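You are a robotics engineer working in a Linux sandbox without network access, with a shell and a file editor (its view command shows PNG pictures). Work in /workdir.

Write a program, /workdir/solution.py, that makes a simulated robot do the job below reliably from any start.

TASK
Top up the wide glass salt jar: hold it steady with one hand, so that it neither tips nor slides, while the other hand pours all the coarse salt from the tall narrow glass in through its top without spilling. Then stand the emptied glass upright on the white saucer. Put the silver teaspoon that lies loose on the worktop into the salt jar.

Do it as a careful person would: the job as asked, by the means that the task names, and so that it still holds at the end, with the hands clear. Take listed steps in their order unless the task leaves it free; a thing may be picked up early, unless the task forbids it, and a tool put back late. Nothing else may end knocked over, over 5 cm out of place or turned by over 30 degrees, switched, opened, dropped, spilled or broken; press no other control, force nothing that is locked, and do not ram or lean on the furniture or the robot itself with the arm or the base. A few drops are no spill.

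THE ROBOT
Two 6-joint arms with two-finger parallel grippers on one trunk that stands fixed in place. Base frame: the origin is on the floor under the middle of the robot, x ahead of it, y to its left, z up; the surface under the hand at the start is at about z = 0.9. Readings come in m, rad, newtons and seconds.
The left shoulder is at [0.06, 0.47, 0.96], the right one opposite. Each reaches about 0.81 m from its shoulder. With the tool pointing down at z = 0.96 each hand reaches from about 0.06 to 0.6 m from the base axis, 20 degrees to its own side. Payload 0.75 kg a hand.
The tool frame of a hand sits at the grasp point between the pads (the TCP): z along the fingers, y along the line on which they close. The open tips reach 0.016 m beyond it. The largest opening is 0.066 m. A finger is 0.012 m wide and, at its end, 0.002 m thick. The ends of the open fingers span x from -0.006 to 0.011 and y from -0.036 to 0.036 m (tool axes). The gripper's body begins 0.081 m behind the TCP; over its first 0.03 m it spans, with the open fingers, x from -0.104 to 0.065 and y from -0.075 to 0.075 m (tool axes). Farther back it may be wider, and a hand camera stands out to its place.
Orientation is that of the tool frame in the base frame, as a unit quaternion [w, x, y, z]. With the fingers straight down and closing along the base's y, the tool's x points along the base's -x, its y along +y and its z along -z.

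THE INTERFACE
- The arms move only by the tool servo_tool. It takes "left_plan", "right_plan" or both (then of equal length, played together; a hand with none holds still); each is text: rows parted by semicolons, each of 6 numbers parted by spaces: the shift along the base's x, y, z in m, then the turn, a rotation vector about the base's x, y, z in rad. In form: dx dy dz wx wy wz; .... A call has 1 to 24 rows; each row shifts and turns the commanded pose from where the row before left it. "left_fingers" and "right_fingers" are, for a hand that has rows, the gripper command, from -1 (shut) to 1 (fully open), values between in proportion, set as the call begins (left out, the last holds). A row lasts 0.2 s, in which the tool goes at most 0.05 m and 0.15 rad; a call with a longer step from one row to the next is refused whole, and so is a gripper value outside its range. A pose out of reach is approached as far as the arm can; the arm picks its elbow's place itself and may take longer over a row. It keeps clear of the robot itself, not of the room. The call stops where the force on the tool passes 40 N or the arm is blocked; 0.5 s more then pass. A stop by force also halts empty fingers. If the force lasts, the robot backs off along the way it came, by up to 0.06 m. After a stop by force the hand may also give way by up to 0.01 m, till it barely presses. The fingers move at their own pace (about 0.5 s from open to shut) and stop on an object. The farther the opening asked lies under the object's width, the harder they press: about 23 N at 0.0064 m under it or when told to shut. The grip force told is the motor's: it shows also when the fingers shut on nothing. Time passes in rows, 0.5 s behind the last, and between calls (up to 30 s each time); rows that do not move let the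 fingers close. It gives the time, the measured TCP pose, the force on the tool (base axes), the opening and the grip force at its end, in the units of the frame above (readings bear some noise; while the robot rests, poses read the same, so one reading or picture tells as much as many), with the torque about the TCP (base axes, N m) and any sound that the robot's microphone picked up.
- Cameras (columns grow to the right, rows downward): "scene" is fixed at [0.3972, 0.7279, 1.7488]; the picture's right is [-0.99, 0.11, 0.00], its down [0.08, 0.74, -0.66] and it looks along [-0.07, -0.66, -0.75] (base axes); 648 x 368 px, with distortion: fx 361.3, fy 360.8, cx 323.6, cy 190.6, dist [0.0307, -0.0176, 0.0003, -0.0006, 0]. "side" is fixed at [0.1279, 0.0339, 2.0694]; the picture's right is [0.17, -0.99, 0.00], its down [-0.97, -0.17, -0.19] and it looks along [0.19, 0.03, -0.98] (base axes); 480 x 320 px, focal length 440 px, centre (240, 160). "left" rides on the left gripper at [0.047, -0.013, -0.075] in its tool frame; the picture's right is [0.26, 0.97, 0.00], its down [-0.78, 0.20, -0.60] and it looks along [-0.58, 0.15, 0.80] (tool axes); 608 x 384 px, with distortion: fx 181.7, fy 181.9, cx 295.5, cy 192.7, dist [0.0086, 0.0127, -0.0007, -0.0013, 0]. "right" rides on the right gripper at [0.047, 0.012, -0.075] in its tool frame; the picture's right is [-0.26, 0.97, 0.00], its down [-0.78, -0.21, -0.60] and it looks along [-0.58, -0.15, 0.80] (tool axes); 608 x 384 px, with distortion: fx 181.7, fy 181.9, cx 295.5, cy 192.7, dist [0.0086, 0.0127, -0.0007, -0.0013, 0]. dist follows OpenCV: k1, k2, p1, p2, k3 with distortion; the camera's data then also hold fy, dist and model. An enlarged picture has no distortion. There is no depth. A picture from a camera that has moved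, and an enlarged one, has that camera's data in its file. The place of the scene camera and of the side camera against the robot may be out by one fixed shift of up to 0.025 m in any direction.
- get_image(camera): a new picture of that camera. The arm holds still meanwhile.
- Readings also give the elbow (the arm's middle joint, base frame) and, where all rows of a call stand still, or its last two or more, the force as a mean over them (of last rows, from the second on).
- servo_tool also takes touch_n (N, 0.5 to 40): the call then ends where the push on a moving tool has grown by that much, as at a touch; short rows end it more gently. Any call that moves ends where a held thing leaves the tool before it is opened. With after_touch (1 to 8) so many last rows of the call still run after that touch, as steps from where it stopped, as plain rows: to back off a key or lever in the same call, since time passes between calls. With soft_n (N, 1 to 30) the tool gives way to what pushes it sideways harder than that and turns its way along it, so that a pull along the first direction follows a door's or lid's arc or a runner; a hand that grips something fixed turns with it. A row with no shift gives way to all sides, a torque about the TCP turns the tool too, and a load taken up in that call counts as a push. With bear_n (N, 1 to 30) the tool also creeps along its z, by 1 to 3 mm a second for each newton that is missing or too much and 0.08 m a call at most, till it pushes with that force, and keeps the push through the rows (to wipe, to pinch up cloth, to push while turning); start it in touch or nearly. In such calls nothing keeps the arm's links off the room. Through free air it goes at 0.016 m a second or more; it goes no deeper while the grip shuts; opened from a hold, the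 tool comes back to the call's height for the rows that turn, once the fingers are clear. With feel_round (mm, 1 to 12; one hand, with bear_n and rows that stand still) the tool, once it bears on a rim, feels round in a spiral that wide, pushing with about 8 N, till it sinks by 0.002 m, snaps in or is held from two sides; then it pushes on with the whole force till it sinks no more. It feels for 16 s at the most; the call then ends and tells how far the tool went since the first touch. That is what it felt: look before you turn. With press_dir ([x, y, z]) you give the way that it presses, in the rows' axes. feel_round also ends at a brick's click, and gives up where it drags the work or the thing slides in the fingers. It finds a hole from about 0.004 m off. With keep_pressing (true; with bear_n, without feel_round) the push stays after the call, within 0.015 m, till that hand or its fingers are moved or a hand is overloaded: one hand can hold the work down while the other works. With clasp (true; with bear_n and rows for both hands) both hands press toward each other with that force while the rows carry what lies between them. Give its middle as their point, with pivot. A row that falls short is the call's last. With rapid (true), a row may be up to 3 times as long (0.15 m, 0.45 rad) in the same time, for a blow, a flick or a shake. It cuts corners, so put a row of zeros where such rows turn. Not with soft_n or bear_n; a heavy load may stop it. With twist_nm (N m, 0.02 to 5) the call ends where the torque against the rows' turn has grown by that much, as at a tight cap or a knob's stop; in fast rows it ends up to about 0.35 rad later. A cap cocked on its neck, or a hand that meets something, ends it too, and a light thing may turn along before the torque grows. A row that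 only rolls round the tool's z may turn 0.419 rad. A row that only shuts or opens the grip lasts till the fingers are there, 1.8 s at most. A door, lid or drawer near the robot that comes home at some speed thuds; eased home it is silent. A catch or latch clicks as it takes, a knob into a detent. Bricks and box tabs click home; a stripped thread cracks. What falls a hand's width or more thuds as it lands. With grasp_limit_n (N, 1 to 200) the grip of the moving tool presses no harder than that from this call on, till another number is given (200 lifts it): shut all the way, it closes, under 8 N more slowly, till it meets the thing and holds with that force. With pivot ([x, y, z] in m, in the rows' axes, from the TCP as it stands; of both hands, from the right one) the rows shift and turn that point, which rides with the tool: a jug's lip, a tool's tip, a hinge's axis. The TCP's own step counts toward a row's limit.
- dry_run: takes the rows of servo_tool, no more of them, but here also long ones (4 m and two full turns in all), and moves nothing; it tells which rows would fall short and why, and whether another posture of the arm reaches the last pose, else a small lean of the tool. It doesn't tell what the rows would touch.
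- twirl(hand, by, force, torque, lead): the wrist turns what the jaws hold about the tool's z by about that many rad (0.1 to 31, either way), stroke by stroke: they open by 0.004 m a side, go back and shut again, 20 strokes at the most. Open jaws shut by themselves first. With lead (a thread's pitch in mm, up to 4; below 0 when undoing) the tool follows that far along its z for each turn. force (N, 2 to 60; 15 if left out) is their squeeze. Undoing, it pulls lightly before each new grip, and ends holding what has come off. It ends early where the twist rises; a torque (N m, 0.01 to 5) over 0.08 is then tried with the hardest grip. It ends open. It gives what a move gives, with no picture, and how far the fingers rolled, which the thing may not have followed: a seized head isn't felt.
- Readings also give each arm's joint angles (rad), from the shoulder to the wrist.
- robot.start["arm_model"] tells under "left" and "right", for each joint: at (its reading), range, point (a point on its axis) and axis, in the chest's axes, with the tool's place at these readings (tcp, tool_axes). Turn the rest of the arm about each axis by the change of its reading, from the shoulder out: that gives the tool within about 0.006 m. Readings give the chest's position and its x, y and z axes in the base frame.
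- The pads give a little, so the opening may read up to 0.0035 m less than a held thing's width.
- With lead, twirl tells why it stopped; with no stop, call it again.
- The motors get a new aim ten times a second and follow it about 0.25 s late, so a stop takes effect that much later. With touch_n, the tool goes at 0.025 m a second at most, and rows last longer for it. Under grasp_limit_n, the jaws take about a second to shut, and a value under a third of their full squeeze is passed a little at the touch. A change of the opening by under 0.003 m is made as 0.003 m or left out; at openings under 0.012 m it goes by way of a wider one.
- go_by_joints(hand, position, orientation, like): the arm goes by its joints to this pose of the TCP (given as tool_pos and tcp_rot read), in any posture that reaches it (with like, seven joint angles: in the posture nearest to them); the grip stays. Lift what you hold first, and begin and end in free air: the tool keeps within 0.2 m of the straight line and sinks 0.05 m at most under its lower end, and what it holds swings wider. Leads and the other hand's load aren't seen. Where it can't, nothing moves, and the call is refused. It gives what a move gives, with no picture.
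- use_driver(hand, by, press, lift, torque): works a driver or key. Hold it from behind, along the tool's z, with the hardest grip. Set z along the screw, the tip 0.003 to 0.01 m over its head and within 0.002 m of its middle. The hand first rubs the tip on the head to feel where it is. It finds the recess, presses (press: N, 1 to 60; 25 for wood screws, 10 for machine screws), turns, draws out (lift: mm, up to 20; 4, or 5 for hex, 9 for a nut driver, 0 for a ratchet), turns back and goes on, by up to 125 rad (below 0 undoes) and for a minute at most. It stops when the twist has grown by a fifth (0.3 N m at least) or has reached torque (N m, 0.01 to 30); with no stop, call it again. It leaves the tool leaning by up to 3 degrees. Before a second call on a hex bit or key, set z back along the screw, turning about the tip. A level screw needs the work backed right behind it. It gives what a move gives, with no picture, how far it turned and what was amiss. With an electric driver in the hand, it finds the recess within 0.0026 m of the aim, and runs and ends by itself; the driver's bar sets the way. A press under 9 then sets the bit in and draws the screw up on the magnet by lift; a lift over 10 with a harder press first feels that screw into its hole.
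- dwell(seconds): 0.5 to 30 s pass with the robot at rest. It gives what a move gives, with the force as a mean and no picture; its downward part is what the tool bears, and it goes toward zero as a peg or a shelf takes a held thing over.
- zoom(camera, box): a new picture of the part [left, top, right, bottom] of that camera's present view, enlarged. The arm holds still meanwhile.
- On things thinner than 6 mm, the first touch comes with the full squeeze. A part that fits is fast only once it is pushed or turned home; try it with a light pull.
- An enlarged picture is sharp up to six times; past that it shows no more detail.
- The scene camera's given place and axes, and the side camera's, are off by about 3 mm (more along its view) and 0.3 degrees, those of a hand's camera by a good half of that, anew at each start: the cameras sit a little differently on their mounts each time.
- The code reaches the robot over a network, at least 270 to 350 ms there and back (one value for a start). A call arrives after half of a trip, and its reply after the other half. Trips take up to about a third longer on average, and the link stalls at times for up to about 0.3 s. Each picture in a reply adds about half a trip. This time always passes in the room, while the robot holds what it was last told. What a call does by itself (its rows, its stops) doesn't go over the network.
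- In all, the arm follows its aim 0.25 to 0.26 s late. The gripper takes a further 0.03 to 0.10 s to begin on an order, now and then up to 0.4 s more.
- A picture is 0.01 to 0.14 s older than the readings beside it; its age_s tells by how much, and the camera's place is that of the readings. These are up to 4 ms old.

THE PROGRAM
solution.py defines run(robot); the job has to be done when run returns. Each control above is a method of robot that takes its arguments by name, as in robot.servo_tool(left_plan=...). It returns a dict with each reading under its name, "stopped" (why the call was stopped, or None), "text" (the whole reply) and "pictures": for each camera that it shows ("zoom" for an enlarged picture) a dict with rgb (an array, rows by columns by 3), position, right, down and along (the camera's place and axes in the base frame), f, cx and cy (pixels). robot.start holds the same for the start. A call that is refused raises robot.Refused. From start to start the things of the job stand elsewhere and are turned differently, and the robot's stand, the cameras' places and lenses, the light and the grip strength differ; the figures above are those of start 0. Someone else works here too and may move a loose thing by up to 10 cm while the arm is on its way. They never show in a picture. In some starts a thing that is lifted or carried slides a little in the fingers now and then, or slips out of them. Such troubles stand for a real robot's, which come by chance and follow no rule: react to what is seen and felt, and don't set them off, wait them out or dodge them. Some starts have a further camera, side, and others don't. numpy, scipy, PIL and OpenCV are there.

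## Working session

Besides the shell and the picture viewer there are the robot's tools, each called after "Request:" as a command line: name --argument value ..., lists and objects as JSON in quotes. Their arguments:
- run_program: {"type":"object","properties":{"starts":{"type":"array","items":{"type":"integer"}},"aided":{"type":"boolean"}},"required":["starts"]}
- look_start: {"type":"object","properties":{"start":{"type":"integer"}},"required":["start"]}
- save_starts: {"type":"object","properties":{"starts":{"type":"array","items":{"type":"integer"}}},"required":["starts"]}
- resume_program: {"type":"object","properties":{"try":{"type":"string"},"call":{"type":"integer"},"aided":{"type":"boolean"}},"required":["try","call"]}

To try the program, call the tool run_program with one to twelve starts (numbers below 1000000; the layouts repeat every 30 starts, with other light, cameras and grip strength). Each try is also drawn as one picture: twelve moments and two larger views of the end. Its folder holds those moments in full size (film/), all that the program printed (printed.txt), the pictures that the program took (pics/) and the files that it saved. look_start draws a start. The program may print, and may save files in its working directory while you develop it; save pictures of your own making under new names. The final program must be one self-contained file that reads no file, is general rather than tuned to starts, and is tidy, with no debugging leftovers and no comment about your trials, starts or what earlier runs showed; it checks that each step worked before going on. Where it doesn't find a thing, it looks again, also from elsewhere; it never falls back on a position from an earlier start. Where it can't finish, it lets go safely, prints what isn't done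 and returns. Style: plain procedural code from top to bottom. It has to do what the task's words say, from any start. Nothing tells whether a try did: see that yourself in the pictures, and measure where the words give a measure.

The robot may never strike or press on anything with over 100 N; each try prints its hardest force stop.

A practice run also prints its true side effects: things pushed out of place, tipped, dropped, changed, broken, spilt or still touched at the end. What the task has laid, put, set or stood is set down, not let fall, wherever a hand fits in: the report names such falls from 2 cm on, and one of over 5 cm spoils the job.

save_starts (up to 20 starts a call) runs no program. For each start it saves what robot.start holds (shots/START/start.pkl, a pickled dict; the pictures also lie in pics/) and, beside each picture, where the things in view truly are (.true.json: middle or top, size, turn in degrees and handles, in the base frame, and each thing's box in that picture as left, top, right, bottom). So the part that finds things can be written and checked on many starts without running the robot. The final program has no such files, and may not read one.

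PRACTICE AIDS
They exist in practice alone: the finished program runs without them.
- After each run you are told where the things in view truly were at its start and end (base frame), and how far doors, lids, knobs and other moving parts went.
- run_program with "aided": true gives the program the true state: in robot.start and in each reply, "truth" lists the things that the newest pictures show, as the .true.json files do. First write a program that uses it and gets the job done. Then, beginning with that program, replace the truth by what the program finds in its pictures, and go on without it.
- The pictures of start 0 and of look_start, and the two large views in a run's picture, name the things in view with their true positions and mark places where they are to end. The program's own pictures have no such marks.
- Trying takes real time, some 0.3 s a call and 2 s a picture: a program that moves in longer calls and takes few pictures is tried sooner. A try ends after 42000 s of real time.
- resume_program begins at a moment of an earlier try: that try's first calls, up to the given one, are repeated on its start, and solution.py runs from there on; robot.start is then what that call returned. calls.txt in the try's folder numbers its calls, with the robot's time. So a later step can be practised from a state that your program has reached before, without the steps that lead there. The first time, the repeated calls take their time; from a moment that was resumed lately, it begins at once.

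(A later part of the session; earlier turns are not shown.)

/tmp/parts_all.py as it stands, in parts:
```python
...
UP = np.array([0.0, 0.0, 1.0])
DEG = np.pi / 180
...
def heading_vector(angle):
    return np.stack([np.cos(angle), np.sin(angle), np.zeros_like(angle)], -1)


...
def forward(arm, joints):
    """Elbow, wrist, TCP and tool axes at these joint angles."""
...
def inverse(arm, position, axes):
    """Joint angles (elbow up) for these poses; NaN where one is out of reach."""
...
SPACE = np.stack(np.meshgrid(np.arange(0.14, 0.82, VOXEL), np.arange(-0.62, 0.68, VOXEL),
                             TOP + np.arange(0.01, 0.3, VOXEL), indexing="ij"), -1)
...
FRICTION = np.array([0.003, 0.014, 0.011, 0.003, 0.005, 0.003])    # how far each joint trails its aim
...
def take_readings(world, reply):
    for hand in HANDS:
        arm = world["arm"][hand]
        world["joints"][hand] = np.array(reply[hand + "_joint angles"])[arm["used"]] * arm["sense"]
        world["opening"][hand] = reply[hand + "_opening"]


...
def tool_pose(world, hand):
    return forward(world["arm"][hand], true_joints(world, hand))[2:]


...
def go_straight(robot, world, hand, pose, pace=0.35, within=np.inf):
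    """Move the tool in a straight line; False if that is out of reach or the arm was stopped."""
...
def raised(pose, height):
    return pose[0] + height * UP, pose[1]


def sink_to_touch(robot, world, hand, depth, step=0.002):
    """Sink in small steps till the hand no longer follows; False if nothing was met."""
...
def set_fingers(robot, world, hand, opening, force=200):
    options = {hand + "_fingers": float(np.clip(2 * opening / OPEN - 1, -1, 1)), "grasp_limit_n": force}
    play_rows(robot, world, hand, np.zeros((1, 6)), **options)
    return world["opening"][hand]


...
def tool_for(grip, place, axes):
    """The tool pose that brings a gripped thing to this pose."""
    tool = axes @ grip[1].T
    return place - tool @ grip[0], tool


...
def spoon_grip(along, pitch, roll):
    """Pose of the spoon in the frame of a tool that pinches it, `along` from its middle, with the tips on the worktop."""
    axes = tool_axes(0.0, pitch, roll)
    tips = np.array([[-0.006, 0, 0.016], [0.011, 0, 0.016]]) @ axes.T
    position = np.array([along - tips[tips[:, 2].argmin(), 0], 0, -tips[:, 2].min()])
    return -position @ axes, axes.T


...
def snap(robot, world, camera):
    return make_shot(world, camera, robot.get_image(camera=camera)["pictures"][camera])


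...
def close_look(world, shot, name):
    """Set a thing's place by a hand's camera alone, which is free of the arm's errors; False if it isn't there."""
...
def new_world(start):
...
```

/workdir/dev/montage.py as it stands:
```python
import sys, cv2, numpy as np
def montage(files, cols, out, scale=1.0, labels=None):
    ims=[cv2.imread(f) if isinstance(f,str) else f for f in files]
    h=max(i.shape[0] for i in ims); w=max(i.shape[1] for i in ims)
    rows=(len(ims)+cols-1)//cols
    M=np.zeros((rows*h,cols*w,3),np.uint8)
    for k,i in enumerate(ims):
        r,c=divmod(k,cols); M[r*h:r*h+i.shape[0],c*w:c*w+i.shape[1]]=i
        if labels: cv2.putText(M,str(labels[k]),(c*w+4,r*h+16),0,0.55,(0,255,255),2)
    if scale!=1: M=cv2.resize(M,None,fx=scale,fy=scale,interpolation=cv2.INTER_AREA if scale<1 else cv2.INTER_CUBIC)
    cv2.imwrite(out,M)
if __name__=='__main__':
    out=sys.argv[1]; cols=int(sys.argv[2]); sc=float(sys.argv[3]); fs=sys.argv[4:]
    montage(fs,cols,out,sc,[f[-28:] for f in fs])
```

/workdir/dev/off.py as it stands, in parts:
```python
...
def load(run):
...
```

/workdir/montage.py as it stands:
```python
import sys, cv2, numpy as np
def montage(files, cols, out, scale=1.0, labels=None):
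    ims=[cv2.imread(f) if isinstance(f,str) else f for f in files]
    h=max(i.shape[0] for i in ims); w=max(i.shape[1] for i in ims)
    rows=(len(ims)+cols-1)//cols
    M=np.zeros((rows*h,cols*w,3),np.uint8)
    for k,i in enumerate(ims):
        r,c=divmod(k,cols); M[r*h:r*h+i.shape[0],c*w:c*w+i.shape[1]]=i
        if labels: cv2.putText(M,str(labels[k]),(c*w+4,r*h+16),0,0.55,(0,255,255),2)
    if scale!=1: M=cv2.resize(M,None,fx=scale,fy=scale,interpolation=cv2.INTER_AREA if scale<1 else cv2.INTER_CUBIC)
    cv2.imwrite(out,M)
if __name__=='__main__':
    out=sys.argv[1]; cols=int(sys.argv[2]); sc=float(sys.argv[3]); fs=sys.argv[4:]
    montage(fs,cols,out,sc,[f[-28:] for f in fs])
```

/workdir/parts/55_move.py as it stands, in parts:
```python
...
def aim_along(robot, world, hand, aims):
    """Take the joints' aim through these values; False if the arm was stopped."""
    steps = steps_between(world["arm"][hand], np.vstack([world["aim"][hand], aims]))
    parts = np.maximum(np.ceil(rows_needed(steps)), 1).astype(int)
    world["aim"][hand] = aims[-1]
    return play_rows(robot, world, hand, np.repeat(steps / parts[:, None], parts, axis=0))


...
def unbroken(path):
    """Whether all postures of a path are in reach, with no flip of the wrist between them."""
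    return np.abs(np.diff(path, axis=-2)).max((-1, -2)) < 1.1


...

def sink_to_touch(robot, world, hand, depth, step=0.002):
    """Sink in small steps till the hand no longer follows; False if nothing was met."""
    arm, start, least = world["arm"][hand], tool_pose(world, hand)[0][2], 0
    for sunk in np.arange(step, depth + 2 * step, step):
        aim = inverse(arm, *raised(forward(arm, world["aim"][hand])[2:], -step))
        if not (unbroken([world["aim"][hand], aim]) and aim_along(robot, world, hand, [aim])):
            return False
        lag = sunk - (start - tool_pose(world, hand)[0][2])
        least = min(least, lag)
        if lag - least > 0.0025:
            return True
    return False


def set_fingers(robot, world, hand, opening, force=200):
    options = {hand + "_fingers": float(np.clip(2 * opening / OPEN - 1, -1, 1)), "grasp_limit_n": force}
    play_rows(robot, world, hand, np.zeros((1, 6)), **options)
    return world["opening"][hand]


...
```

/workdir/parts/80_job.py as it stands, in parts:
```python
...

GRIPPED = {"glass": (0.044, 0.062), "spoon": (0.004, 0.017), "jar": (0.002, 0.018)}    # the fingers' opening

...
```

View /workdir/v/m1.png

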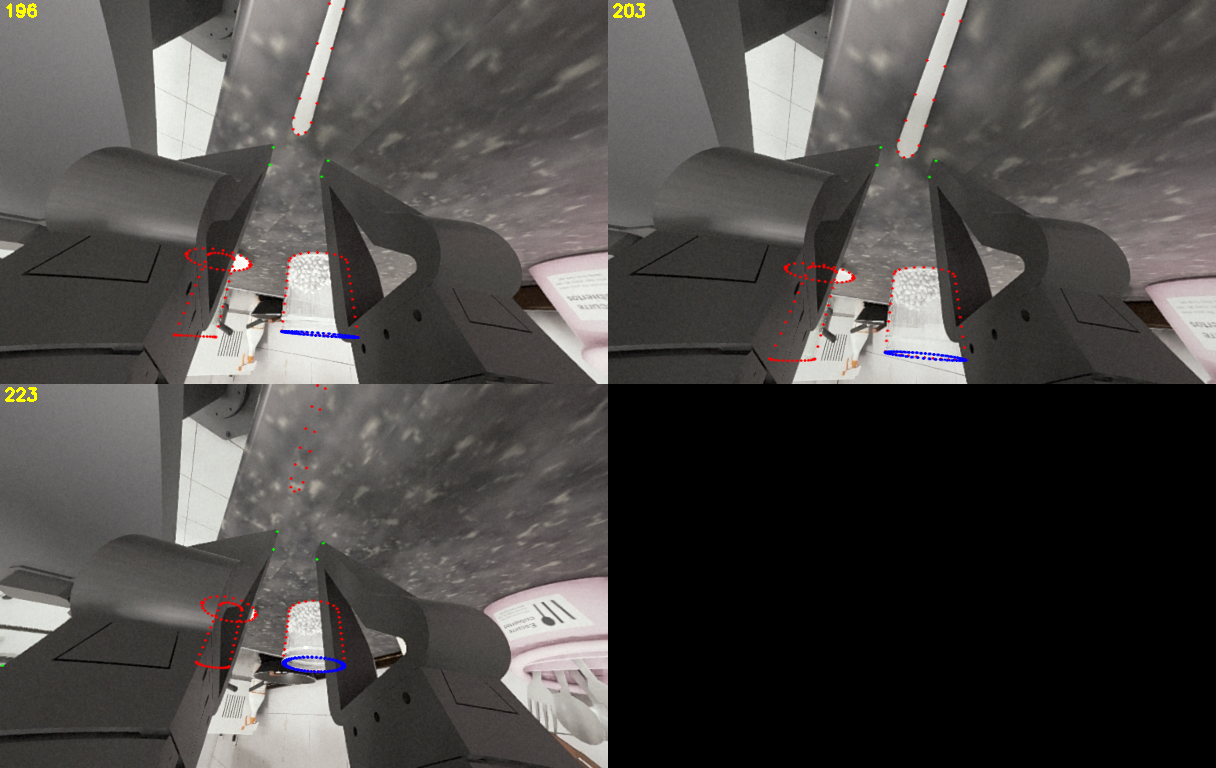

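```bash
cd /workdir/dev && cat > sp1.py <<'EOF'
from off import *
for run in sys.argv[1:]:
    try: L=pickle.load(open('/workdir/runs/'+run.split('/')[-1]+'/log.pkl','rb'))
    except Exception as e: continue
    try: world=new_world(L[0][2])
    except Exception: continue
    on=False; out=[]
    for i,e in enumerate(L):
        n,k,r=e[:3]
        if 'time' not in r: continue
        take_readings(world,r)
        sp=[t for t in r.get('truth',[]) if t['name']=='long teaspoon']
        p,R=forward(world['arm']['left'],world['joints']['left'])[2:]
        if k.get('left_fingers')==-1 and p[2]<0.94:
            on=True; t0=r['time']; out.append('\n  %d grip lim%s F%.0f fz%.0f pitch%.0f'%(i,k.get('grasp_limit_n'),r['left_finger_force'],r['left_contact_force'][2],np.arcsin(-R[2,2])/DEG))
            if sp: out.append('a%.0f'%(1e3*(p-sp[0]['centre'])@heading_vector(np.array(sp[0]['yaw']*DEG))))
        elif on and 'left_fingers' in k: on=False
        if on and n=='servo_tool': out.append('[%.0fs %.1f%s]'%(r['time']-t0,r['left_opening']*1e3,' t%s z%.3f'%(sp[0].get('tilt'),sp[0]['centre'][2]) if sp else ''))
    if out: print(run.split('/')[-1],' '.join(out))
EOF
python3 sp1.py ../runs/00[5-9]*; python3 - <<'EOF'
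import json,glob
for f in glob.glob('/workdir/shots/19/pics/*side*.true.json'):
    for t in json.load(open(f))['things']:
        if 'spoon' in t['name']: print(t)
EOF
```

```text
006_start1 
  169 grip lim200 F0 fz0 pitch71 a-49 [0s 16.1 t0 z0.904] [4s 16.1 t0 z0.904] [11s 16.1 t0 z0.904] [13s 16.1 t0 z0.904] [14s 16.1 t0 z0.904] [19s 16.1 t0 z0.904] [22s 16.1 t0 z0.904] [24s 16.1 t0 z0.904] [28s 16.1 t0 z0.904] [29s 16.1 t0 z0.904] [33s 16.1 t0 z0.904] [37s 16.1 t0 z0.904]
007_start3 
  187 grip lim200 F32 fz9 pitch78 a-47 [0s 11.4 t0 z0.904] [2s 11.4 t0 z0.954] [7s 11.4 t11 z1.110] [12s 11.4 t41 z1.160] [16s 11.4 t55 z1.102] [18s 11.4 t56 z1.069] [21s 11.4 t56 z1.042] [25s 11.4 t56 z1.027] [28s 11.4 t56 z1.004] [32s 11.4 t55 z0.985] [36s 11.4 t46 z0.971]
008_start1 
  229 grip lim200 F33 fz8 pitch72 a-44 [0s 11.5 t0 z0.904] [2s 11.5 t0 z0.955] [8s 11.5 t41 z1.128] [12s 11.5 t53 z1.099] [17s 11.5 t55 z1.002] [20s 11.5 t51 z0.976]
008_start2 
  566 grip lim200 F33 fz3 pitch74 a-42 [0s 11.2 t0 z0.904] [2s 11.2 t1 z0.955] [7s 11.2 t55 z1.103] [11s 11.2 t55 z1.097] [14s 11.2 t54 z0.998] [15s 11.2 t56 z1.012] [17s 11.2 t56 z1.011] [18s 11.2 t56 z1.008] [21s 11.2 t54 z0.976]
008_start5 
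  203 grip lim200 F33 fz3 pitch78 a-45 [0s 11.2 t0 z0.904] [2s 11.2 t0 z0.951] [7s 0.0 t0 z0.904] 
  245 grip lim200 F25 fz3 pitch60 a-45 [0s 0.0 t0 z0.904] 
  323 grip lim200 F25 fz7 pitch64 a-45 [0s 0.0 t0 z0.904] 
  362 grip lim200 F25 fz3 pitch65 a-42 [0s 0.0 t0 z0.904] 
  437 grip lim200 F26 fz2 pitch65 a-40 [0s 0.0 t0 z0.904] 
  471 grip lim200 F26 fz5 pitch64 a-38 [0s 0.0 t0 z0.904]
009_start1 
  217 grip lim200 F33 fz18 pitch86 a-51 [0s 12.1 t0 z0.904] [2s 12.1 t1 z0.955] [9s 12.1 t57 z1.096] [14s 12.1 t58 z1.002] [17s 12.1 t46 z0.980]
009_start19 
  214 grip lim200 F33 fz10 pitch76 a-50 [0s 12.1 t2 z0.905] [2s 2.4 t92 z0.957]
009_start27 
  215 grip lim200 F33 fz18 pitch76 a-44 [0s 10.6 t0 z0.904] [2s 10.2 t1 z0.956] [9s 10.2 t55 z1.099] [14s 10.2 t55 z1.002] [17s 10.2 t54 z0.977]
009_start5 
  239 grip lim200 F33 fz10 pitch78 a-41 [0s 10.7 t0 z0.904] [2s 10.7 t0 z0.951] [7s 10.7 t38 z1.085] [10s 10.7 t57 z1.105] [14s 10.7 t58 z1.096] [17s 10.7 t57 z0.992] [19s 10.7 t58 z1.003] [21s 10.7 t57 z0.978]
{'name': 'long teaspoon', 'centre': [0.323, 0.219, 0.904], 'size': [0.135, 0.028, 0.009], 'yaw': 106.0, 'tilt': 0, 'foot_top_z': [0.9, 0.909], 'box': [133, 220, 180, 250]}
```

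```bash
cd /workdir && grep -n "30[5-9]\.\|31[0-2]\." runs/009_start19/calls.txt | cut -c1-160; cat > solution.py <<'EOF'
import numpy as np
FORCE=200
def show(tag,r):
    sp=[t for t in r.get('truth',[]) if t['name']=='long teaspoon']
    print(tag,r['time'],r['left_tool_pos'],r['left_opening'],r['left_finger_force'],r['left_contact_force'],[(t['centre'],t['yaw'],t['tilt']) for t in sp])
def run(robot):
    robot.get_image(camera='scene')
    show('grip',robot.servo_tool(left_plan='0 0 0 0 0 0',left_fingers=-1.0,grasp_limit_n=FORCE))
    show('lift',robot.servo_tool(left_plan='0.005878 -0.005575 0.022476 -0.030928 -0.034189 0.000606; -0.000312 -0.000284 0.009849 -0.003683 -0.004558 -0.000512; -0.000682 -0.000224 0.010227 0.002099 0.000954 -0.000741; -0.000688 -0.000232 0.010219 0.002053 0.000996 -0.000719; -0.000694 -0.000239 0.010210 0.002007 0.001039 -0.000700; -0.000469 -0.000160 0.006803 0.001316 0.000714 -0.000454; -0.000238 -0.000078 0.003401 0.000652 0.000362 -0.000222; 0 0 0 0 0 0'))
    robot.get_image(camera='left')
    for i in range(3): show('wait',robot.dwell(seconds=5))
EOF
```

```text
126:126 305.7 s servo_tool
127:127 306.7 s servo_tool
128:128 308.0 s servo_tool
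129:129 310.4 s servo_tool
130:130 311.6 s servo_tool
```

Request:
resume_program --try "009_start19" --call 127 --aided true

```text
start 19: the program ran to its end; ended at 329 s after 7 calls; force stops 0; side effects: teaspoon is still touched; picture: runs/010_start19/film.png
truly, at the start (base frame, m): salt jar middle [0.534, -0.089, 0.959], turned 86.0 degrees; beer glass middle [0.547, -0.208, 0.963], turned 1.0 degrees; saucer middle [0.355, -0.179, 0.907], turned -2.0 degrees; long teaspoon middle [0.323, 0.219, 0.904], turned 106.0 degrees; dishwasher start button middle [0.288, -0.409, 0.783], slid to -0.0 (shut 0.0, open 0.002); washer extra rinse button middle [0.25, 0.462, 0.776], slid to -0.0 (shut 0.0, open 0.002); washer temperature button middle [0.25, 0.496, 0.776], slid to -0.0 (shut 0.0, open 0.002); washer spin speed button middle [0.25, 0.428, 0.776], slid to -0.0 (shut 0.0, open 0.002); washer programme dial middle [0.242, 0.59, 0.793], turned to 0.0 degrees (shut 0.0, open 270.0); washer start button middle [0.25, 0.333, 0.776], slid to -0.0 (shut 0.0, open 0.002); dishwasher delay button middle [0.288, -0.274, 0.783], slid to -0.0 (shut 0.0, open 0.002)
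truly, at the end (base frame, m): salt jar middle [0.534, -0.089, 0.959], turned 87.0 degrees; beer glass middle [0.357, -0.18, 0.969], turned -29.0 degrees; saucer middle [0.355, -0.179, 0.907], turned -2.0 degrees; long teaspoon middle [0.327, 0.213, 0.97], turned 107.0 degrees; dishwasher power button middle [0.288, 0.063, 0.783], slid to -0.0 (shut 0.0, open 0.002); dishwasher eco button middle [0.288, 0.019, 0.783], slid to -0.0 (shut 0.0, open 0.002); dishwasher auto button middle [0.288, -0.013, 0.783], slid to -0.0 (shut 0.0, open 0.002); dishwasher intensive button middle [0.288, -0.045, 0.783], slid to -0.0 (shut 0.0, open 0.002); dishwasher quick button middle [0.288, -0.077, 0.783], slid to -0.0 (shut 0.0, open 0.002); dishwasher delay button middle [0.288, -0.274, 0.783], slid to -0.0 (shut 0.0, open 0.002); dishwasher half load button middle [0.288, -0.311, 0.783], slid to -0.0 (shut 0.0, open 0.002); dishwasher start button middle [0.288, -0.409, 0.783], slid to -0.0 (shut 0.0, open 0.002); fork middle [0.781, 0.207, 0.982], turned 117.0 degrees
truly, parts that move: dishwasher start button slides from 0 (shut) to 2 (open) mm: -0 at the start, -0 to -0 on the way, -0 at the end; washer extra rinse button slides from 0 (shut) to 2 (open) mm: -0 at the start, -0 to -0 on the way, -0 at the end; washer temperature button slides from 0 (shut) to 2 (open) mm: -0 at the start, -0 to -0 on the way, -0 at the end; washer spin speed button slides from 0 (shut) to 2 (open) mm: -0 at the start, -0 to -0 on the way, -0 at the end; washer programme dial turns from 0 (shut) to 270 (open) degrees: 0 at the start, 0 to 0 on the way, 0 at the end; washer start button slides from 0 (shut) to 2 (open) mm: -0 at the start, -0 to -0 on the way, -0 at the end; dishwasher delay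 button slides from 0 (shut) to 2 (open) mm: -0 at the start, -0 to -0 on the way, -0 at the end; tongs arm turns from 0 (shut) to 18 (open) degrees: 0.2 at the start, 0.2 to 0.2 on the way, 0.2 at the end
grip 308.5 [0.34, 0.1714, 0.9156] 0.0026 32.8 [1.6, 0.6, 12.2] [([0.326, 0.22, 0.913], 108.0, 88)]
lift 310.9 [0.3391, 0.1659, 0.9672] 0.0026 33.3 [0.3, 0.6, -10.3] [([0.326, 0.214, 0.965], 107.0, 89)]
wait 317.3 [0.3395, 0.165, 0.9701] 0.0026 33.0 [2.5, -1.6, -5.1] [([0.326, 0.214, 0.967], 107.0, 89)]
wait 323.1 [0.3398, 0.1648, 0.9715] 0.0026 32.6 [4.4, -2.5, -4.9] [([0.327, 0.213, 0.969], 107.0, 89)]
wait 328.9 [0.3397, 0.1644, 0.9725] 0.0026 33.0 [3.3, -3.9, -2.7] [([0.327, 0.213, 0.97], 107.0, 89)]
```

```bash
cd /workdir && sed -i 's/^FORCE=200/FORCE=10/' solution.py
```

```text
(no output)
```

Request:
resume_program --try "009_start19" --call 127 --aided true

```text
start 19: the program ran to its end; ended at 330 s after 7 calls; force stops 0; side effects: none; picture: runs/011_start19/film.png
truly, at the start (base frame, m): salt jar middle [0.534, -0.089, 0.959], turned 86.0 degrees; beer glass middle [0.547, -0.208, 0.963], turned 1.0 degrees; saucer middle [0.355, -0.179, 0.907], turned -2.0 degrees; long teaspoon middle [0.323, 0.219, 0.904], turned 106.0 degrees; dishwasher start button middle [0.288, -0.409, 0.783], slid to -0.0 (shut 0.0, open 0.002); washer extra rinse button middle [0.25, 0.462, 0.776], slid to -0.0 (shut 0.0, open 0.002); washer temperature button middle [0.25, 0.496, 0.776], slid to -0.0 (shut 0.0, open 0.002); washer spin speed button middle [0.25, 0.428, 0.776], slid to -0.0 (shut 0.0, open 0.002); washer programme dial middle [0.242, 0.59, 0.793], turned to 0.0 degrees (shut 0.0, open 270.0); washer start button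 middle [0.25, 0.333, 0.776], slid to -0.0 (shut 0.0, open 0.002); dishwasher delay button middle [0.288, -0.274, 0.783], slid to -0.0 (shut 0.0, open 0.002)
truly, at the end (base frame, m): salt jar middle [0.534, -0.089, 0.959], turned 87.0 degrees; beer glass middle [0.357, -0.18, 0.969], turned -29.0 degrees; saucer middle [0.355, -0.179, 0.907], turned -2.0 degrees; long teaspoon middle [0.323, 0.217, 0.904], turned 111.0 degrees; dishwasher power button middle [0.288, 0.063, 0.783], slid to -0.0 (shut 0.0, open 0.002); dishwasher eco button middle [0.288, 0.019, 0.783], slid to -0.0 (shut 0.0, open 0.002); dishwasher auto button middle [0.288, -0.013, 0.783], slid to -0.0 (shut 0.0, open 0.002); dishwasher intensive button middle [0.288, -0.045, 0.783], slid to -0.0 (shut 0.0, open 0.002); dishwasher quick button middle [0.288, -0.077, 0.783], slid to -0.0 (shut 0.0, open 0.002); dishwasher delay button middle [0.288, -0.274, 0.783], slid to -0.0 (shut 0.0, open 0.002); dishwasher half load button middle [0.288, -0.311, 0.783], slid to -0.0 (shut 0.0, open 0.002); dishwasher start button middle [0.288, -0.409, 0.783], slid to -0.0 (shut 0.0, open 0.002); bottle drawer middle [0.406, 0.191, 0.519], slid to 0.0 (shut 0.0, open 0.4); fork middle [0.781, 0.207, 0.982], turned 117.0 degrees
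truly, parts that move: dishwasher start button slides from 0 (shut) to 2 (open) mm: -0 at the start, -0 to -0 on the way, -0 at the end; washer extra rinse button slides from 0 (shut) to 2 (open) mm: -0 at the start, -0 to -0 on the way, -0 at the end; washer temperature button slides from 0 (shut) to 2 (open) mm: -0 at the start, -0 to -0 on the way, -0 at the end; washer spin speed button slides from 0 (shut) to 2 (open) mm: -0 at the start, -0 to -0 on the way, -0 at the end; washer programme dial turns from 0 (shut) to 270 (open) degrees: 0 at the start, 0 to 0 on the way, 0 at the end; washer start button slides from 0 (shut) to 2 (open) mm: -0 at the start, -0 to -0 on the way, -0 at the end; dishwasher delay button slides from 0 (shut) to 2 (open) mm: -0 at the start, -0 to -0 on the way, -0 at the end; dishwasher power button slides from 0 (shut) to 2 (open) mm: -0 at the start, -0 to -0 on the way, -0 at the end
grip 310.1 [0.3391, 0.1702, 0.9156] 0.0121 8.7 [-3.1, 3.6, 9.1] [([0.324, 0.218, 0.906], 108.0, 14)]
lift 312.1 [0.3396, 0.1669, 0.9396] 0.0 25.4 [1.2, -1.6, 0.4] [([0.323, 0.217, 0.904], 111.0, 0)]
wait 318.4 [0.3394, 0.1671, 0.9392] 0.0 25.2 [-0.1, -0.1, 0.5] [([0.323, 0.217, 0.904], 111.0, 0)]
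wait 324.2 [0.3394, 0.1671, 0.9391] 0.0 24.8 [-1.0, -1.1, 0.7] [([0.323, 0.217, 0.904], 111.0, 0)]
wait 330.1 [0.3395, 0.1674, 0.9391] 0.0 25.0 [-0.9, -0.8, 1.2] [([0.323, 0.217, 0.904], 111.0, 0)]
```

```bash
cd /workdir && ls runs/010_start19/pics | tail -4; python3 - <<'EOF'
import cv2,glob,numpy as np
f=sorted(glob.glob('/workdir/runs/010_start19/pics/*left.png'))[-1]
a=cv2.imread(f)
g=sorted(glob.glob('/workdir/runs/009_start1/pics/*left.png'))
print(len(g))
ims=[cv2.resize((255*(x[0:230,220:420]/255.)**0.6).astype(np.uint8),None,fx=3,fy=3,interpolation=cv2.INTER_CUBIC) for x in (a,cv2.imread(g[-2]))]
cv2.imwrite('/workdir/v/m1.png',np.hstack(ims))
EOF
```

```text
157_scene.json
157_scene.png
160_left.json
160_left.png
16
```

View /workdir/v/m1.png

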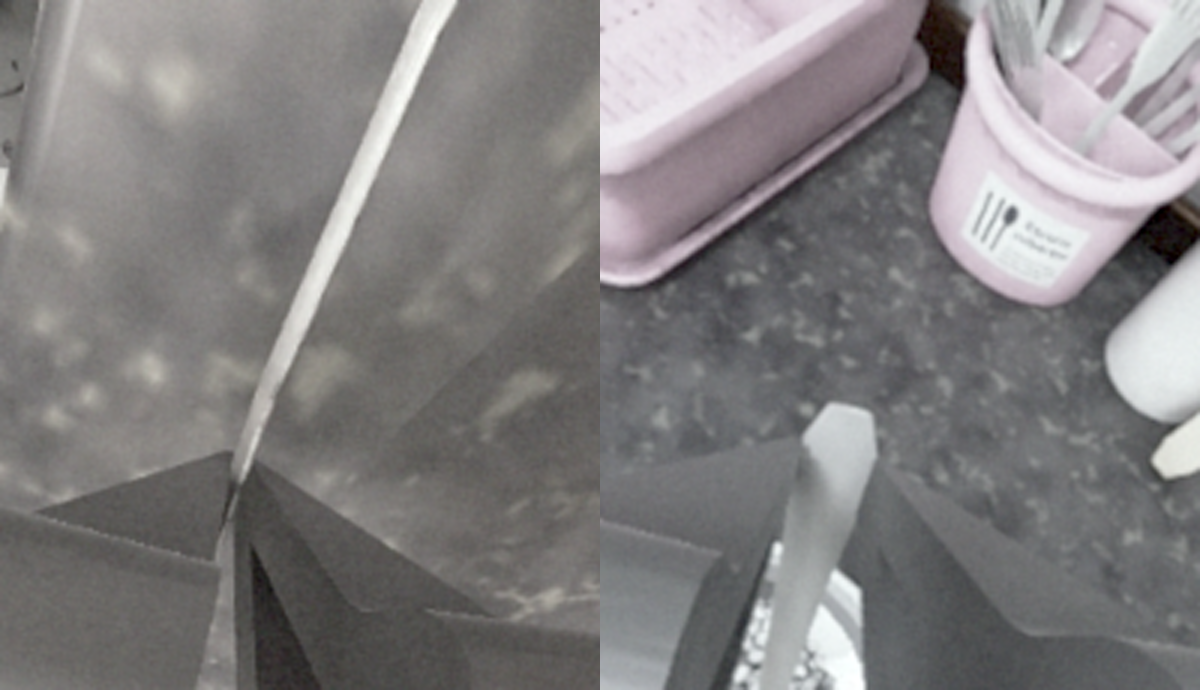

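```bash
cd /workdir/dev && cat > mktest.py <<'EOF'
# mktest.py RUN logidx body.py : test program that continues from a log entry
from off import *
import base64,zlib
run,idx,body=sys.argv[1],int(sys.argv[2]),sys.argv[3]
L,world,shots=load(run)
w={k:world[k] for k in ('arm','loose','poured','stop','way out','taken from','survey')}
w.update(L[idx][3]); w['overview']={}
for e in L[:idx+1]:
    if 'time' in e[2]: take_readings(world,e[2])
w['joints']=world['joints']; w['opening']=world['opening']
print('call number',sum(e[0] not in('mark','start') for e in L[:idx+1]), L[idx][0])
txt=src+'\nimport pickle,base64,zlib\nW=pickle.loads(zlib.decompress(base64.b64decode(%r)))\nW["clutter"]=np.full(SPACE.shape[:3],1,np.float32)\n'%base64.b64encode(zlib.compress(pickle.dumps(w))).decode()+open(body).read()
open('/workdir/solution.py','w').write(txt)
EOF
cat > t_grip.py <<'EOF'
class P:
    def __init__(s,r): s.r=r; s.Refused=r.Refused; s.last=None; s.sp=None
    def __getattr__(s,n):
        def call(**k):
            r=getattr(s.r,n)(**k); s.last=r
            for t in r.get('truth',[]):
                if t['name']=='long teaspoon': s.sp=t
            return r
        return call
def run(robot):
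    robot=P(robot); world=W
    for along,pitch,off in [(a,p,o) for a in (-0.01,-0.025,-0.035,-0.045) for p in (75,90,105,120) for o in (-0.003,0.003)]:
        grip=spoon_grip(along,pitch*DEG,0)
        def grasp(h):
            p,R=tool_for(grip,*world['things']['spoon']); return p+h*UP+off*R[:,1],R
        set_fingers(robot,world,'left',0.03)
        ok=go_straight(robot,world,'left',grasp(0.02),within=0.0025) and close_look(world,snap(robot,world,'left'),'spoon') and go_straight(robot,world,'left',grasp(0.007),0.15,0.003) and sink_to_touch(robot,world,'left',0.018)
        if not ok: print(along,pitch,off,'approach failed'); continue
        fz=robot.last['left_contact_force'][2]; down=tool_pose(world,'left')
        g=set_fingers(robot,world,'left',0); t1=robot.sp['tilt']; z1=robot.sp['centre'][2]
        note=(tool_pose(world,'left')[0]-down[0])@down[1][:,1]
        go_straight(robot,world,'left',raised(down,0.015)); take_readings(world,robot.dwell(seconds=2))
        print('a%.0f p%d o%.0f fz%.0f dy%.1f | %.1f t%d z%.3f | %.1f t%d z%.3f'%(along*1e3,pitch,off*1e3,fz,note*1e3,g*1e3,t1,z1,world['opening']['left']*1e3,robot.sp['tilt'],robot.sp['centre'][2]))
        go_straight(robot,world,'left',raised(down,0.002),0.15); set_fingers(robot,world,'left',0.03); go_straight(robot,world,'left',raised(down,0.02))
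        if robot.sp['tilt']>20: print('turned over'); break
EOF
python3 mktest.py 009_start19 202 t_grip.py
```

```text
call number 119 servo_tool
```

Request:
resume_program --try "009_start19" --call 119 --aided true

```text
start 19: the program ran to its end; ended at 990 s after 449 calls; force stops 0; side effects: teaspoon on the floor; picture: runs/012_start19/film.png
truly, at the start (base frame, m): salt jar middle [0.534, -0.089, 0.959], turned 86.0 degrees; beer glass middle [0.547, -0.208, 0.963], turned 1.0 degrees; saucer middle [0.355, -0.179, 0.907], turned -2.0 degrees; long teaspoon middle [0.323, 0.219, 0.904], turned 106.0 degrees; dishwasher start button middle [0.288, -0.409, 0.783], slid to -0.0 (shut 0.0, open 0.002); washer extra rinse button middle [0.25, 0.462, 0.776], slid to -0.0 (shut 0.0, open 0.002); washer temperature button middle [0.25, 0.496, 0.776], slid to -0.0 (shut 0.0, open 0.002); washer spin speed button middle [0.25, 0.428, 0.776], slid to -0.0 (shut 0.0, open 0.002); washer programme dial middle [0.242, 0.59, 0.793], turned to 0.0 degrees (shut 0.0, open 270.0); washer start button middle [0.25, 0.333, 0.776], slid to -0.0 (shut 0.0, open 0.002); dishwasher delay button middle [0.288, -0.274, 0.783], slid to -0.0 (shut 0.0, open 0.002)
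truly, at the end (base frame, m): salt jar middle [0.534, -0.089, 0.959], turned 87.0 degrees; beer glass middle [0.357, -0.18, 0.969], turned -29.0 degrees; saucer middle [0.355, -0.179, 0.907], turned -2.0 degrees; long teaspoon middle [0.033, 0.422, 0.004], turned 38.0 degrees; dishwasher power button middle [0.288, 0.063, 0.783], slid to -0.0 (shut 0.0, open 0.002); dishwasher eco button middle [0.288, 0.019, 0.783], slid to -0.0 (shut 0.0, open 0.002); dishwasher auto button middle [0.288, -0.013, 0.783], slid to -0.0 (shut 0.0, open 0.002); dishwasher intensive button middle [0.288, -0.045, 0.783], slid to -0.0 (shut 0.0, open 0.002); dishwasher quick button middle [0.288, -0.077, 0.783], slid to -0.0 (shut 0.0, open 0.002); dishwasher delay button middle [0.288, -0.274, 0.783], slid to -0.0 (shut 0.0, open 0.002); dishwasher half load button middle [0.288, -0.311, 0.783], slid to -0.0 (shut 0.0, open 0.002); dishwasher start button middle [0.288, -0.409, 0.783], slid to -0.0 (shut 0.0, open 0.002); bottle drawer middle [0.406, 0.191, 0.519], slid to 0.0 (shut 0.0, open 0.4); washer programme dial middle [0.242, 0.59, 0.793], turned to 0.0 degrees (shut 0.0, open 270.0)
truly, parts that move: dishwasher start button slides from 0 (shut) to 2 (open) mm: -0 at the start, -0 to -0 on the way, -0 at the end; washer extra rinse button slides from 0 (shut) to 2 (open) mm: -0 at the start, -0 to -0 on the way, -0 at the end; washer temperature button slides from 0 (shut) to 2 (open) mm: -0 at the start, -0 to -0 on the way, -0 at the end; washer spin speed button slides from 0 (shut) to 2 (open) mm: -0 at the start, -0 to -0 on the way, -0 at the end; washer programme dial turns from 0 (shut) to 270 (open) degrees: 0 at the start, 0 to 0 on the way, 0 at the end; washer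 start button slides from 0 (shut) to 2 (open) mm: -0 at the start, -0 to -0 on the way, -0 at the end; dishwasher delay button slides from 0 (shut) to 2 (open) mm: -0 at the start, -0 to -0 on the way, -0 at the end; tongs arm turns from 0 (shut) to 18 (open) degrees: 0.2 at the start, 0.2 to 0.2 on the way, 0.2 at the end
a-10 p75 o-3 fz3 dy-0.6 | 0.0 t0 z0.904 | 0.0 t0 z0.904
a-10 p75 o3 fz16 dy0.3 | 7.0 t0 z0.904 | 7.0 t0 z0.920
a-10 p90 o-3 fz12 dy0.7 | 8.6 t0 z0.904 | 8.6 t0 z0.922
a-10 p90 o3 fz16 dy-0.9 | 8.8 t0 z0.904 | 8.8 t0 z0.922
a-10 p105 o-3 fz19 dy1.2 | 8.6 t1 z0.904 | 8.6 t6 z0.919
a-10 p105 o3 fz18 dy0.1 | 8.4 t4 z0.907 | 8.4 t4 z0.925
a-10 p120 o-3 fz16 dy-1.3 | 7.5 t15 z0.906 | 2.2 t82 z0.917
a-10 p120 o3 fz16 dy0.6 | 4.8 t0 z0.904 | 4.8 t0 z0.922
a-25 p75 o-3 fz3 dy0.8 | 0.0 t0 z0.904 | 0.0 t0 z0.904
a-25 p75 o3 fz16 dy-1.6 | 8.6 t0 z0.904 | 8.6 t1 z0.918
a-25 p90 o-3 fz15 dy-1.5 | 10.3 t0 z0.904 | 10.3 t0 z0.922
a-25 p90 o3 fz16 dy-1.2 | 10.3 t0 z0.904 | 10.3 t1 z0.921
a-25 p105 o-3 fz13 dy-2.1 | 9.9 t12 z0.906 | 9.9 t12 z0.925
a-25 p105 o3 fz16 dy-3.2 | 10.1 t8 z0.907 | 10.1 t8 z0.924
a-25 p120 o-3 fz6 dy-1.0 | 0.0 t0 z0.904 | 0.0 t0 z0.904
a-25 p120 o3 fz13 dy2.0 | 9.7 t6 z0.905 | 8.4 t32 z0.924
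a-35 p75 o-3 fz3 dy-0.2 | 0.0 t0 z0.904 | 0.0 t0 z0.904
a-35 p75 o3 fz5 dy0.0 | 9.9 t0 z0.904 | 9.9 t0 z0.921
a-35 p90 o-3 fz14 dy-2.6 | 11.4 t0 z0.904 | 11.4 t0 z0.922
a-35 p90 o3 fz17 dy0.0 | 11.7 t0 z0.904 | 11.7 t0 z0.924
a-35 p105 o-3 fz16 dy-0.7 | 11.0 t10 z0.906 | 11.0 t10 z0.924
a-35 p105 o3 fz16 dy-2.2 | 2.9 t88 z0.914 | 2.9 t89 z0.932
a-35 p120 o-3 fz3 dy0.2 | 0.0 t8 z0.904 | 0.0 t8 z0.904
a-35 p120 o3 fz2 dy0.3 | 0.0 t8 z0.904 | 0.0 t8 z0.904
a-45 p75 o-3 fz15 dy-6.4 | 10.8 t5 z0.905 | 10.8 t4 z0.920
-0.045 75 0.003 approach failed
-0.045 90 -0.003 approach failed
-0.045 90 0.003 approach failed
-0.045 105 -0.003 approach failed
-0.045 105 0.003 approach failed
-0.045 120 -0.003 approach failed
-0.045 120 0.003 approach failed
```

```bash
cd /workdir/dev && cat > sk.py <<'EOF'
from off import *
for run in sys.argv[1:]:
    L=pickle.load(open(run+'/log.pkl','rb')); world=new_world(L[0][2]); rows=[]
    for i,e in enumerate(L):
        n,k,r,s=e
        if n=='servo_tool':
            h='left' if 'left_plan' in k else 'right'; world['calibration']=s['calibration']
            z0=tool_pose(world,h)[0][2]; take_readings(world,r); z=tool_pose(world,h)[0][2]; arm=world['arm'][h]
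            j=world['joints'][h]; lead=s['aim'][h]-s['sag'][h]-j
            push=forward(arm,j)[2][2]-forward(arm,j+lead-np.clip(lead,-FRICTION,FRICTION))[2][2]
            rows.append((k[h+'_plan'].count(';'),'%.1f/%.1f/%.0f'%((z0-z)*1e3,push*1e3,r[h+'_contact_force'][2]),z))
        elif n=='mark' and k['text'].startswith('sink'):
            m=len(rows)-1
            while rows[m][0]==0: m-=1
            print(run[-11:],h[0],'z%.4f'%rows[-1][2],' '.join(x[1] for x in rows[m:]))
EOF
python3 sk.py ../runs/008* ../runs/009*
```

```text
/008_start1 r z0.9451 13.1/-0.2/5 1.6/-0.2/5 2.2/-0.3/5 2.3/-0.7/5 1.3/-0.1/5 1.5/0.3/6 0.8/1.5/9 0.0/3.5/13 -0.1/0.0/6
/008_start1 l z0.9177 14.1/0.2/8 1.5/0.7/8 2.5/1.2/8 1.7/0.7/10 -0.5/2.8/17 0.5/0.0/12
008_start19 r z0.9559 9.8/7.0/4 1.4/1.2/3 1.0/1.6/4 1.5/2.9/6 1.3/2.8/4 0.0/0.8/1
008_start19 r z0.9593 15.4/0.1/4 1.5/0.3/6 0.4/2.0/8 -0.1/3.9/9 0.6/0.5/4
/008_start2 r z0.9667 12.7/0.1/2 2.7/0.5/3 2.0/0.3/3 1.5/0.7/2 0.4/2.4/3 0.4/4.0/4 -0.4/1.0/3
/008_start2 r z0.9678 13.8/4.0/2 1.5/1.0/3 3.7/0.0/2 0.6/0.1/3 2.7/0.0/3 -0.5/1.0/3 0.0/0.0/1
/008_start2 r z0.9655 13.0/4.0/4 3.6/2.3/4 2.0/1.9/3 1.0/3.4/4 1.8/3.4/6 0.2/5.0/8 -0.3/2.9/5
/008_start2 l z0.9177 15.0/1.1/6 2.2/0.5/4 2.0/0.7/5 1.3/1.4/8 0.1/2.7/13 0.0/0.9/8
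/008_start5 r z0.9583 12.2/-0.3/6 1.8/0.2/6 2.3/0.5/8 1.1/0.7/6 2.8/-0.0/6 0.5/1.3/6 1.0/2.3/8 -0.2/0.5/1
/008_start5 l z0.9175 14.8/0.8/6 1.7/0.2/6 3.0/0.5/5 1.3/0.1/6 0.5/1.4/10 -0.1/3.4/16 0.0/-0.0/7
/008_start5 l z0.9193 14.7/2.0/6 2.1/-1.3/6 1.8/-1.3/7 1.3/-0.6/10 -0.3/1.6/14 -0.6/-1.0/8
/008_start5 l z0.9215 12.2/-0.2/6 1.3/0.5/6 2.1/0.4/9 1.5/0.9/12 -0.7/3.6/16 0.0/-0.2/9
/008_start5 l z0.9214 16.3/-2.5/6 2.7/-3.1/9 0.2/-1.3/14 -0.5/1.3/17 0.0/-2.4/8
/008_start5 l z0.9227 16.3/0.9/6 0.6/2.0/10 -0.0/3.9/12 0.1/0.9/4
/008_start5 l z0.9231 17.2/0.7/10 0.4/2.3/14 -0.0/4.4/17 0.0/2.0/9
/009_start1 r z0.9416 17.6/-0.0/5 1.9/-0.1/5 1.8/0.2/5 1.6/0.4/4 2.2/0.3/6 1.9/0.4/5 0.8/1.4/7 0.3/2.7/11
/009_start1 l z0.9158 12.9/0.7/7 0.9/1.0/8 2.5/0.5/7 2.6/0.3/7 1.3/1.3/11 0.0/2.7/15
009_start19 r z0.9551 14.4/0.6/4 3.0/-0.0/4 1.7/0.0/5 2.2/0.0/4 2.9/-0.0/4 1.1/-0.0/5 0.4/1.0/6
009_start19 l z0.9172 13.8/0.4/7 1.5/0.5/8 2.2/0.4/7 2.2/0.1/7 1.6/0.5/10 0.6/2.0/14 0.2/3.7/17
009_start27 r z0.9751 17.3/0.5/6 3.0/0.0/7 0.8/0.1/8 2.7/0.2/6 1.9/0.7/7 1.1/0.5/7 -0.1/2.2/9
009_start27 l z0.9158 11.9/0.2/7 2.1/0.3/6 1.0/1.0/6 2.5/0.6/6 1.5/1.0/5 0.8/2.2/13 0.1/3.9/18
/009_start5 r z0.9589 16.9/-0.5/5 2.1/-0.1/6 2.2/-0.1/7 2.3/-0.1/6 0.9/0.4/5 2.1/0.4/6 1.9/1.1/7 0.1/1.9/9
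/009_start5 l z0.9172 13.8/8.3/0 -0.0/2.0/5 2.6/1.7/6 1.1/2.4/6 3.2/1.2/6 0.4/2.8/10
```

```bash
cd /workdir && python3 - <<'EOF'
p='parts/55_move.py'; s=open(p).read()
old=s[s.index('def sink_to_touch'):s.index('def set_fingers')]
new='''def sink_to_touch(robot, world, hand, depth, step=0.002):
    """Sink in small steps till the hand stalls with its aim farther down than friction explains; False if it doesn't."""
    arm, least = world["arm"][hand], 0
    for _ in range(int(depth / step) + 4):
        before = world["joints"][hand]
        aim = inverse(arm, *raised(forward(arm, world["aim"][hand])[2:], -step))
        if not (unbroken([world["aim"][hand], aim]) and aim_along(robot, world, hand, [aim])):
            return False
        now = world["joints"][hand]
        lead = aim - world["sag"][hand] - now
        heights = forward(arm, np.array([before, now, now + lead - np.clip(lead, -FRICTION, FRICTION)]))[2][:, 2]
        moved, push = -np.diff(heights)
        least = min(least, push)
        if moved < step / 3 and push - least > 0.003:
            return True
    return False


'''
open(p,'w').write(s.replace(old,new))
p='parts/80_job.py'; s=open(p).read()
s=s.replace('"spoon": (0.004, 0.017)','"spoon": (0.0005, 0.017)')
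open(p,'w').write(s)
EOF
python3 dev/marks.py runs/009_start1 | grep -n -i "spoon" | head; cd dev; python3 trace.py 009_start1 195 206
python3 - <<'EOF'
s=open('t_grip.py').read()
s=s.replace("for a in (-0.01,-0.025,-0.035,-0.045) for p in (75,90,105,120) for o in (-0.003,0.003)]","for p in (85,72,60,45) for a in (0,-0.02,-0.035,-0.045) for o in (-0.002,0.002)]")
s=s.replace("approach failed'); continue","approach failed'); go_straight(robot,world,'left',grasp(0.03)); continue")
open('t_grip.py','w').write(s)
EOF
```

```text
21:[56] search spoon -> [0.392 0.36  5.184] 0.75:
68:[154] search spoon -> [0.5026 0.476  1.6435] 0.30: 156ri
72:[164] search spoon -> [0.5034 0.4794 4.7291] 0.37:
82:[189] search spoon -> [0.503  0.479  1.6195] 0.33:
85:[194] plan_spoon -> True:
89:[203] close_look spoon -> True:
90:[204] come_to left spoon -> True: 207le
92:[209] close_look spoon -> True:
95:[219] grip_thing left spoon -> True:
96:[221] take_spoon -> True:
195 t314 l 1 [0.4216 0.1957 1.1173] [0.1, -0.6, 3.0] 0.0301 
196 set_fingers left -> 0.0301
197 t318 l 12 [0.3657 0.4062 0.9643] [5.6, -2.6, 5.9] 0.0301 
198 travel left -> True
202 best_of -> [  392   361 -1107] 0.76
203 close_look spoon -> True spoon[0.3918 0.3613]
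204 come_to left spoon -> True spoon[0.3918 0.3613]
205 t322 l 5 [0.3685 0.4073 0.9392] [1.7, -1.0, 7.3] 0.0301 
```

```bash
cd /workdir/dev; python3 mktest.py 009_start1 205 t_grip.py
```

```text
call number 116 servo_tool
```

Request:
resume_program --try "009_start1" --call 116 --aided true

```text
start 1: the program ran to its end; ended at 1112 s after 539 calls; force stops 5, the hardest at 49 N; side effects: none; picture: runs/013_start1/film.png
truly, at the start (base frame, m): salt jar middle [0.335, 0.172, 0.959], turned 21.0 degrees; beer glass middle [0.499, -0.251, 0.963], turned 30.0 degrees; saucer middle [0.298, -0.284, 0.907], turned 60.0 degrees; long teaspoon middle [0.385, 0.362, 0.904], turned -63.0 degrees; oven function knob middle [0.262, -0.623, 0.8], turned to 0.0 degrees (shut 0.0, open 180.0); dishwasher start button middle [0.238, -0.359, 0.783], slid to -0.0 (shut 0.0, open 0.002); washer programme dial middle [0.192, 0.641, 0.793], turned to 0.0 degrees (shut 0.0, open 270.0); oven temperature knob middle [0.262, -0.693, 0.8], turned to 0.0 degrees (shut 0.0, open 275.0); slotted turner middle [0.635, -0.475, 0.951], turned -49.0 degrees; dishwasher half load button middle [0.238, -0.261, 0.783], slid to -0.0 (shut 0.0, open 0.002); saucepan middle [0.451, -0.802, 0.967], turned 75.0 degrees
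truly, at the end (base frame, m): salt jar middle [0.337, 0.175, 0.959], turned 20.0 degrees; beer glass middle [0.3, -0.282, 0.969], turned 24.0 degrees; saucer middle [0.298, -0.284, 0.907], turned 60.0 degrees; long teaspoon middle [0.339, 0.357, 0.904], turned -42.0 degrees; washer programme dial middle [0.192, 0.641, 0.793], turned to 0.0 degrees (shut 0.0, open 270.0); dishwasher power button middle [0.238, 0.113, 0.783], slid to -0.0 (shut 0.0, open 0.002); dishwasher delay button middle [0.238, -0.224, 0.783], slid to -0.0 (shut 0.0, open 0.002); dishwasher half load button middle [0.238, -0.261, 0.783], slid to -0.0 (shut 0.0, open 0.002); dishwasher eco button middle [0.238, 0.069, 0.783], slid to -0.0 (shut 0.0, open 0.002); dishwasher start button middle [0.238, -0.359, 0.783], slid to -0.0 (shut 0.0, open 0.002); dishwasher quick button middle [0.238, -0.027, 0.783], slid to -0.0 (shut 0.0, open 0.002); dishwasher auto button middle [0.238, 0.037, 0.783], slid to -0.0 (shut 0.0, open 0.002); dishwasher intensive button middle [0.238, 0.005, 0.783], slid to -0.0 (shut 0.0, open 0.002); fork middle [0.731, 0.257, 0.982], turned 117.0 degrees; detergent drawer middle [0.287, 0.803, 0.778], slid to 0.0 (shut 0.0, open 0.17)
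truly, parts that move: oven function knob turns from 0 (shut) to 180 (open) degrees: 0 at the start, 0 to 0 on the way, 0 at the end; dishwasher start button slides from 0 (shut) to 2 (open) mm: -0 at the start, -0 to -0 on the way, -0 at the end; washer programme dial turns from 0 (shut) to 270 (open) degrees: 0 at the start, 0 to 0 on the way, 0 at the end; oven temperature knob turns from 0 (shut) to 275 (open) degrees: 0 at the start, 0 to 0 on the way, 0 at the end; dishwasher half load button slides from 0 (shut) to 2 (open) mm: -0 at the start, -0 to -0 on the way, -0 at the end; dishwasher power button slides from 0 (shut) to 2 (open) mm: -0 at the start, -0 to -0 on the way, -0 at the end; dishwasher eco button slides from 0 (shut) to 2 (open) mm: -0 at the start, -0 to -0 on the way, -0 at the end; dishwasher auto button slides from 0 (shut) to 2 (open) mm: -0 at the start, -0 to -0 on the way, -0 at the end
a0 p85 o-2 fz19 dy1.6 | 5.6 t0 z0.904 | 5.6 t0 z0.920
a0 p85 o2 fz15 dy-2.8 | 5.6 t0 z0.904 | 5.6 t1 z0.923
a-20 p85 o-2 fz25 dy-1.7 | 7.7 t0 z0.904 | 7.7 t1 z0.920
a-20 p85 o2 fz17 dy-1.5 | 7.7 t0 z0.904 | 7.7 t0 z0.921
a-35 p85 o-2 fz24 dy-2.3 | 9.3 t0 z0.904 | 9.3 t1 z0.920
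a-35 p85 o2 fz18 dy-1.5 | 9.6 t0 z0.904 | 9.6 t0 z0.921
a-45 p85 o-2 fz23 dy-1.9 | 10.9 t0 z0.904 | 10.9 t1 z0.921
a-45 p85 o2 fz22 dy-4.5 | 10.2 t0 z0.904 | 11.5 t10 z0.913
a0 p72 o-2 fz19 dy0.6 | 5.6 t0 z0.904 | 5.6 t0 z0.921
a0 p72 o2 fz17 dy-0.4 | 5.6 t0 z0.904 | 5.6 t4 z0.922
a-20 p72 o-2 fz26 dy-0.1 | 7.7 t0 z0.904 | 7.7 t1 z0.920
a-20 p72 o2 fz23 dy-2.6 | 7.7 t0 z0.904 | 7.7 t0 z0.922
a-35 p72 o-2 fz24 dy-1.9 | 9.9 t7 z0.905 | 9.9 t7 z0.924
a-35 p72 o2 fz24 dy1.0 | 9.6 t0 z0.904 | 9.6 t0 z0.920
a-45 p72 o-2 fz19 dy0.2 | 10.5 t0 z0.904 | 10.5 t0 z0.923
a-45 p72 o2 fz29 dy0.4 | 18.9 t0 z0.904 | 18.9 t0 z0.904
a0 p60 o-2 fz20 dy-2.0 | 5.9 t2 z0.904 | 5.9 t2 z0.922
a0 p60 o2 fz25 dy-1.9 | 5.9 t0 z0.904 | 5.9 t1 z0.920
a-20 p60 o-2 fz21 dy0.3 | 8.1 t0 z0.904 | 8.1 t1 z0.921
a-20 p60 o2 fz26 dy-2.4 | 7.1 t0 z0.904 | 7.1 t1 z0.921
a-35 p60 o-2 fz20 dy-0.4 | 12.7 t0 z0.904 | 13.0 t0 z0.904
a-35 p60 o2 fz24 dy1.3 | 22.6 t0 z0.904 | 22.9 t0 z0.904
a-45 p60 o-2 fz22 dy-1.3 | 10.9 t10 z0.906 | 10.9 t10 z0.923
a-45 p60 o2 fz18 dy-0.7 | 10.5 t1 z0.904 | 10.5 t1 z0.924
a0 p45 o-2 fz12 dy1.0 | 6.2 t0 z0.904 | 6.2 t1 z0.922
a0 p45 o2 fz14 dy-3.1 | 5.6 t0 z0.904 | 5.6 t1 z0.922
a-20 p45 o-2 fz14 dy-1.5 | 8.4 t0 z0.904 | 8.4 t1 z0.923
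a-20 p45 o2 fz13 dy-3.0 | 7.7 t0 z0.904 | 7.7 t3 z0.924
a-35 p45 o-2 fz21 dy-2.0 | 13.9 t0 z0.904 | 13.9 t0 z0.904
a-35 p45 o2 fz14 dy-0.8 | 9.6 t0 z0.904 | 9.6 t1 z0.924
a-45 p45 o-2 fz16 dy0.0 | 10.9 t0 z0.904 | 10.9 t1 z0.923
a-45 p45 o2 fz17 dy0.1 | 10.9 t0 z0.904 | 10.9 t9 z0.914
```

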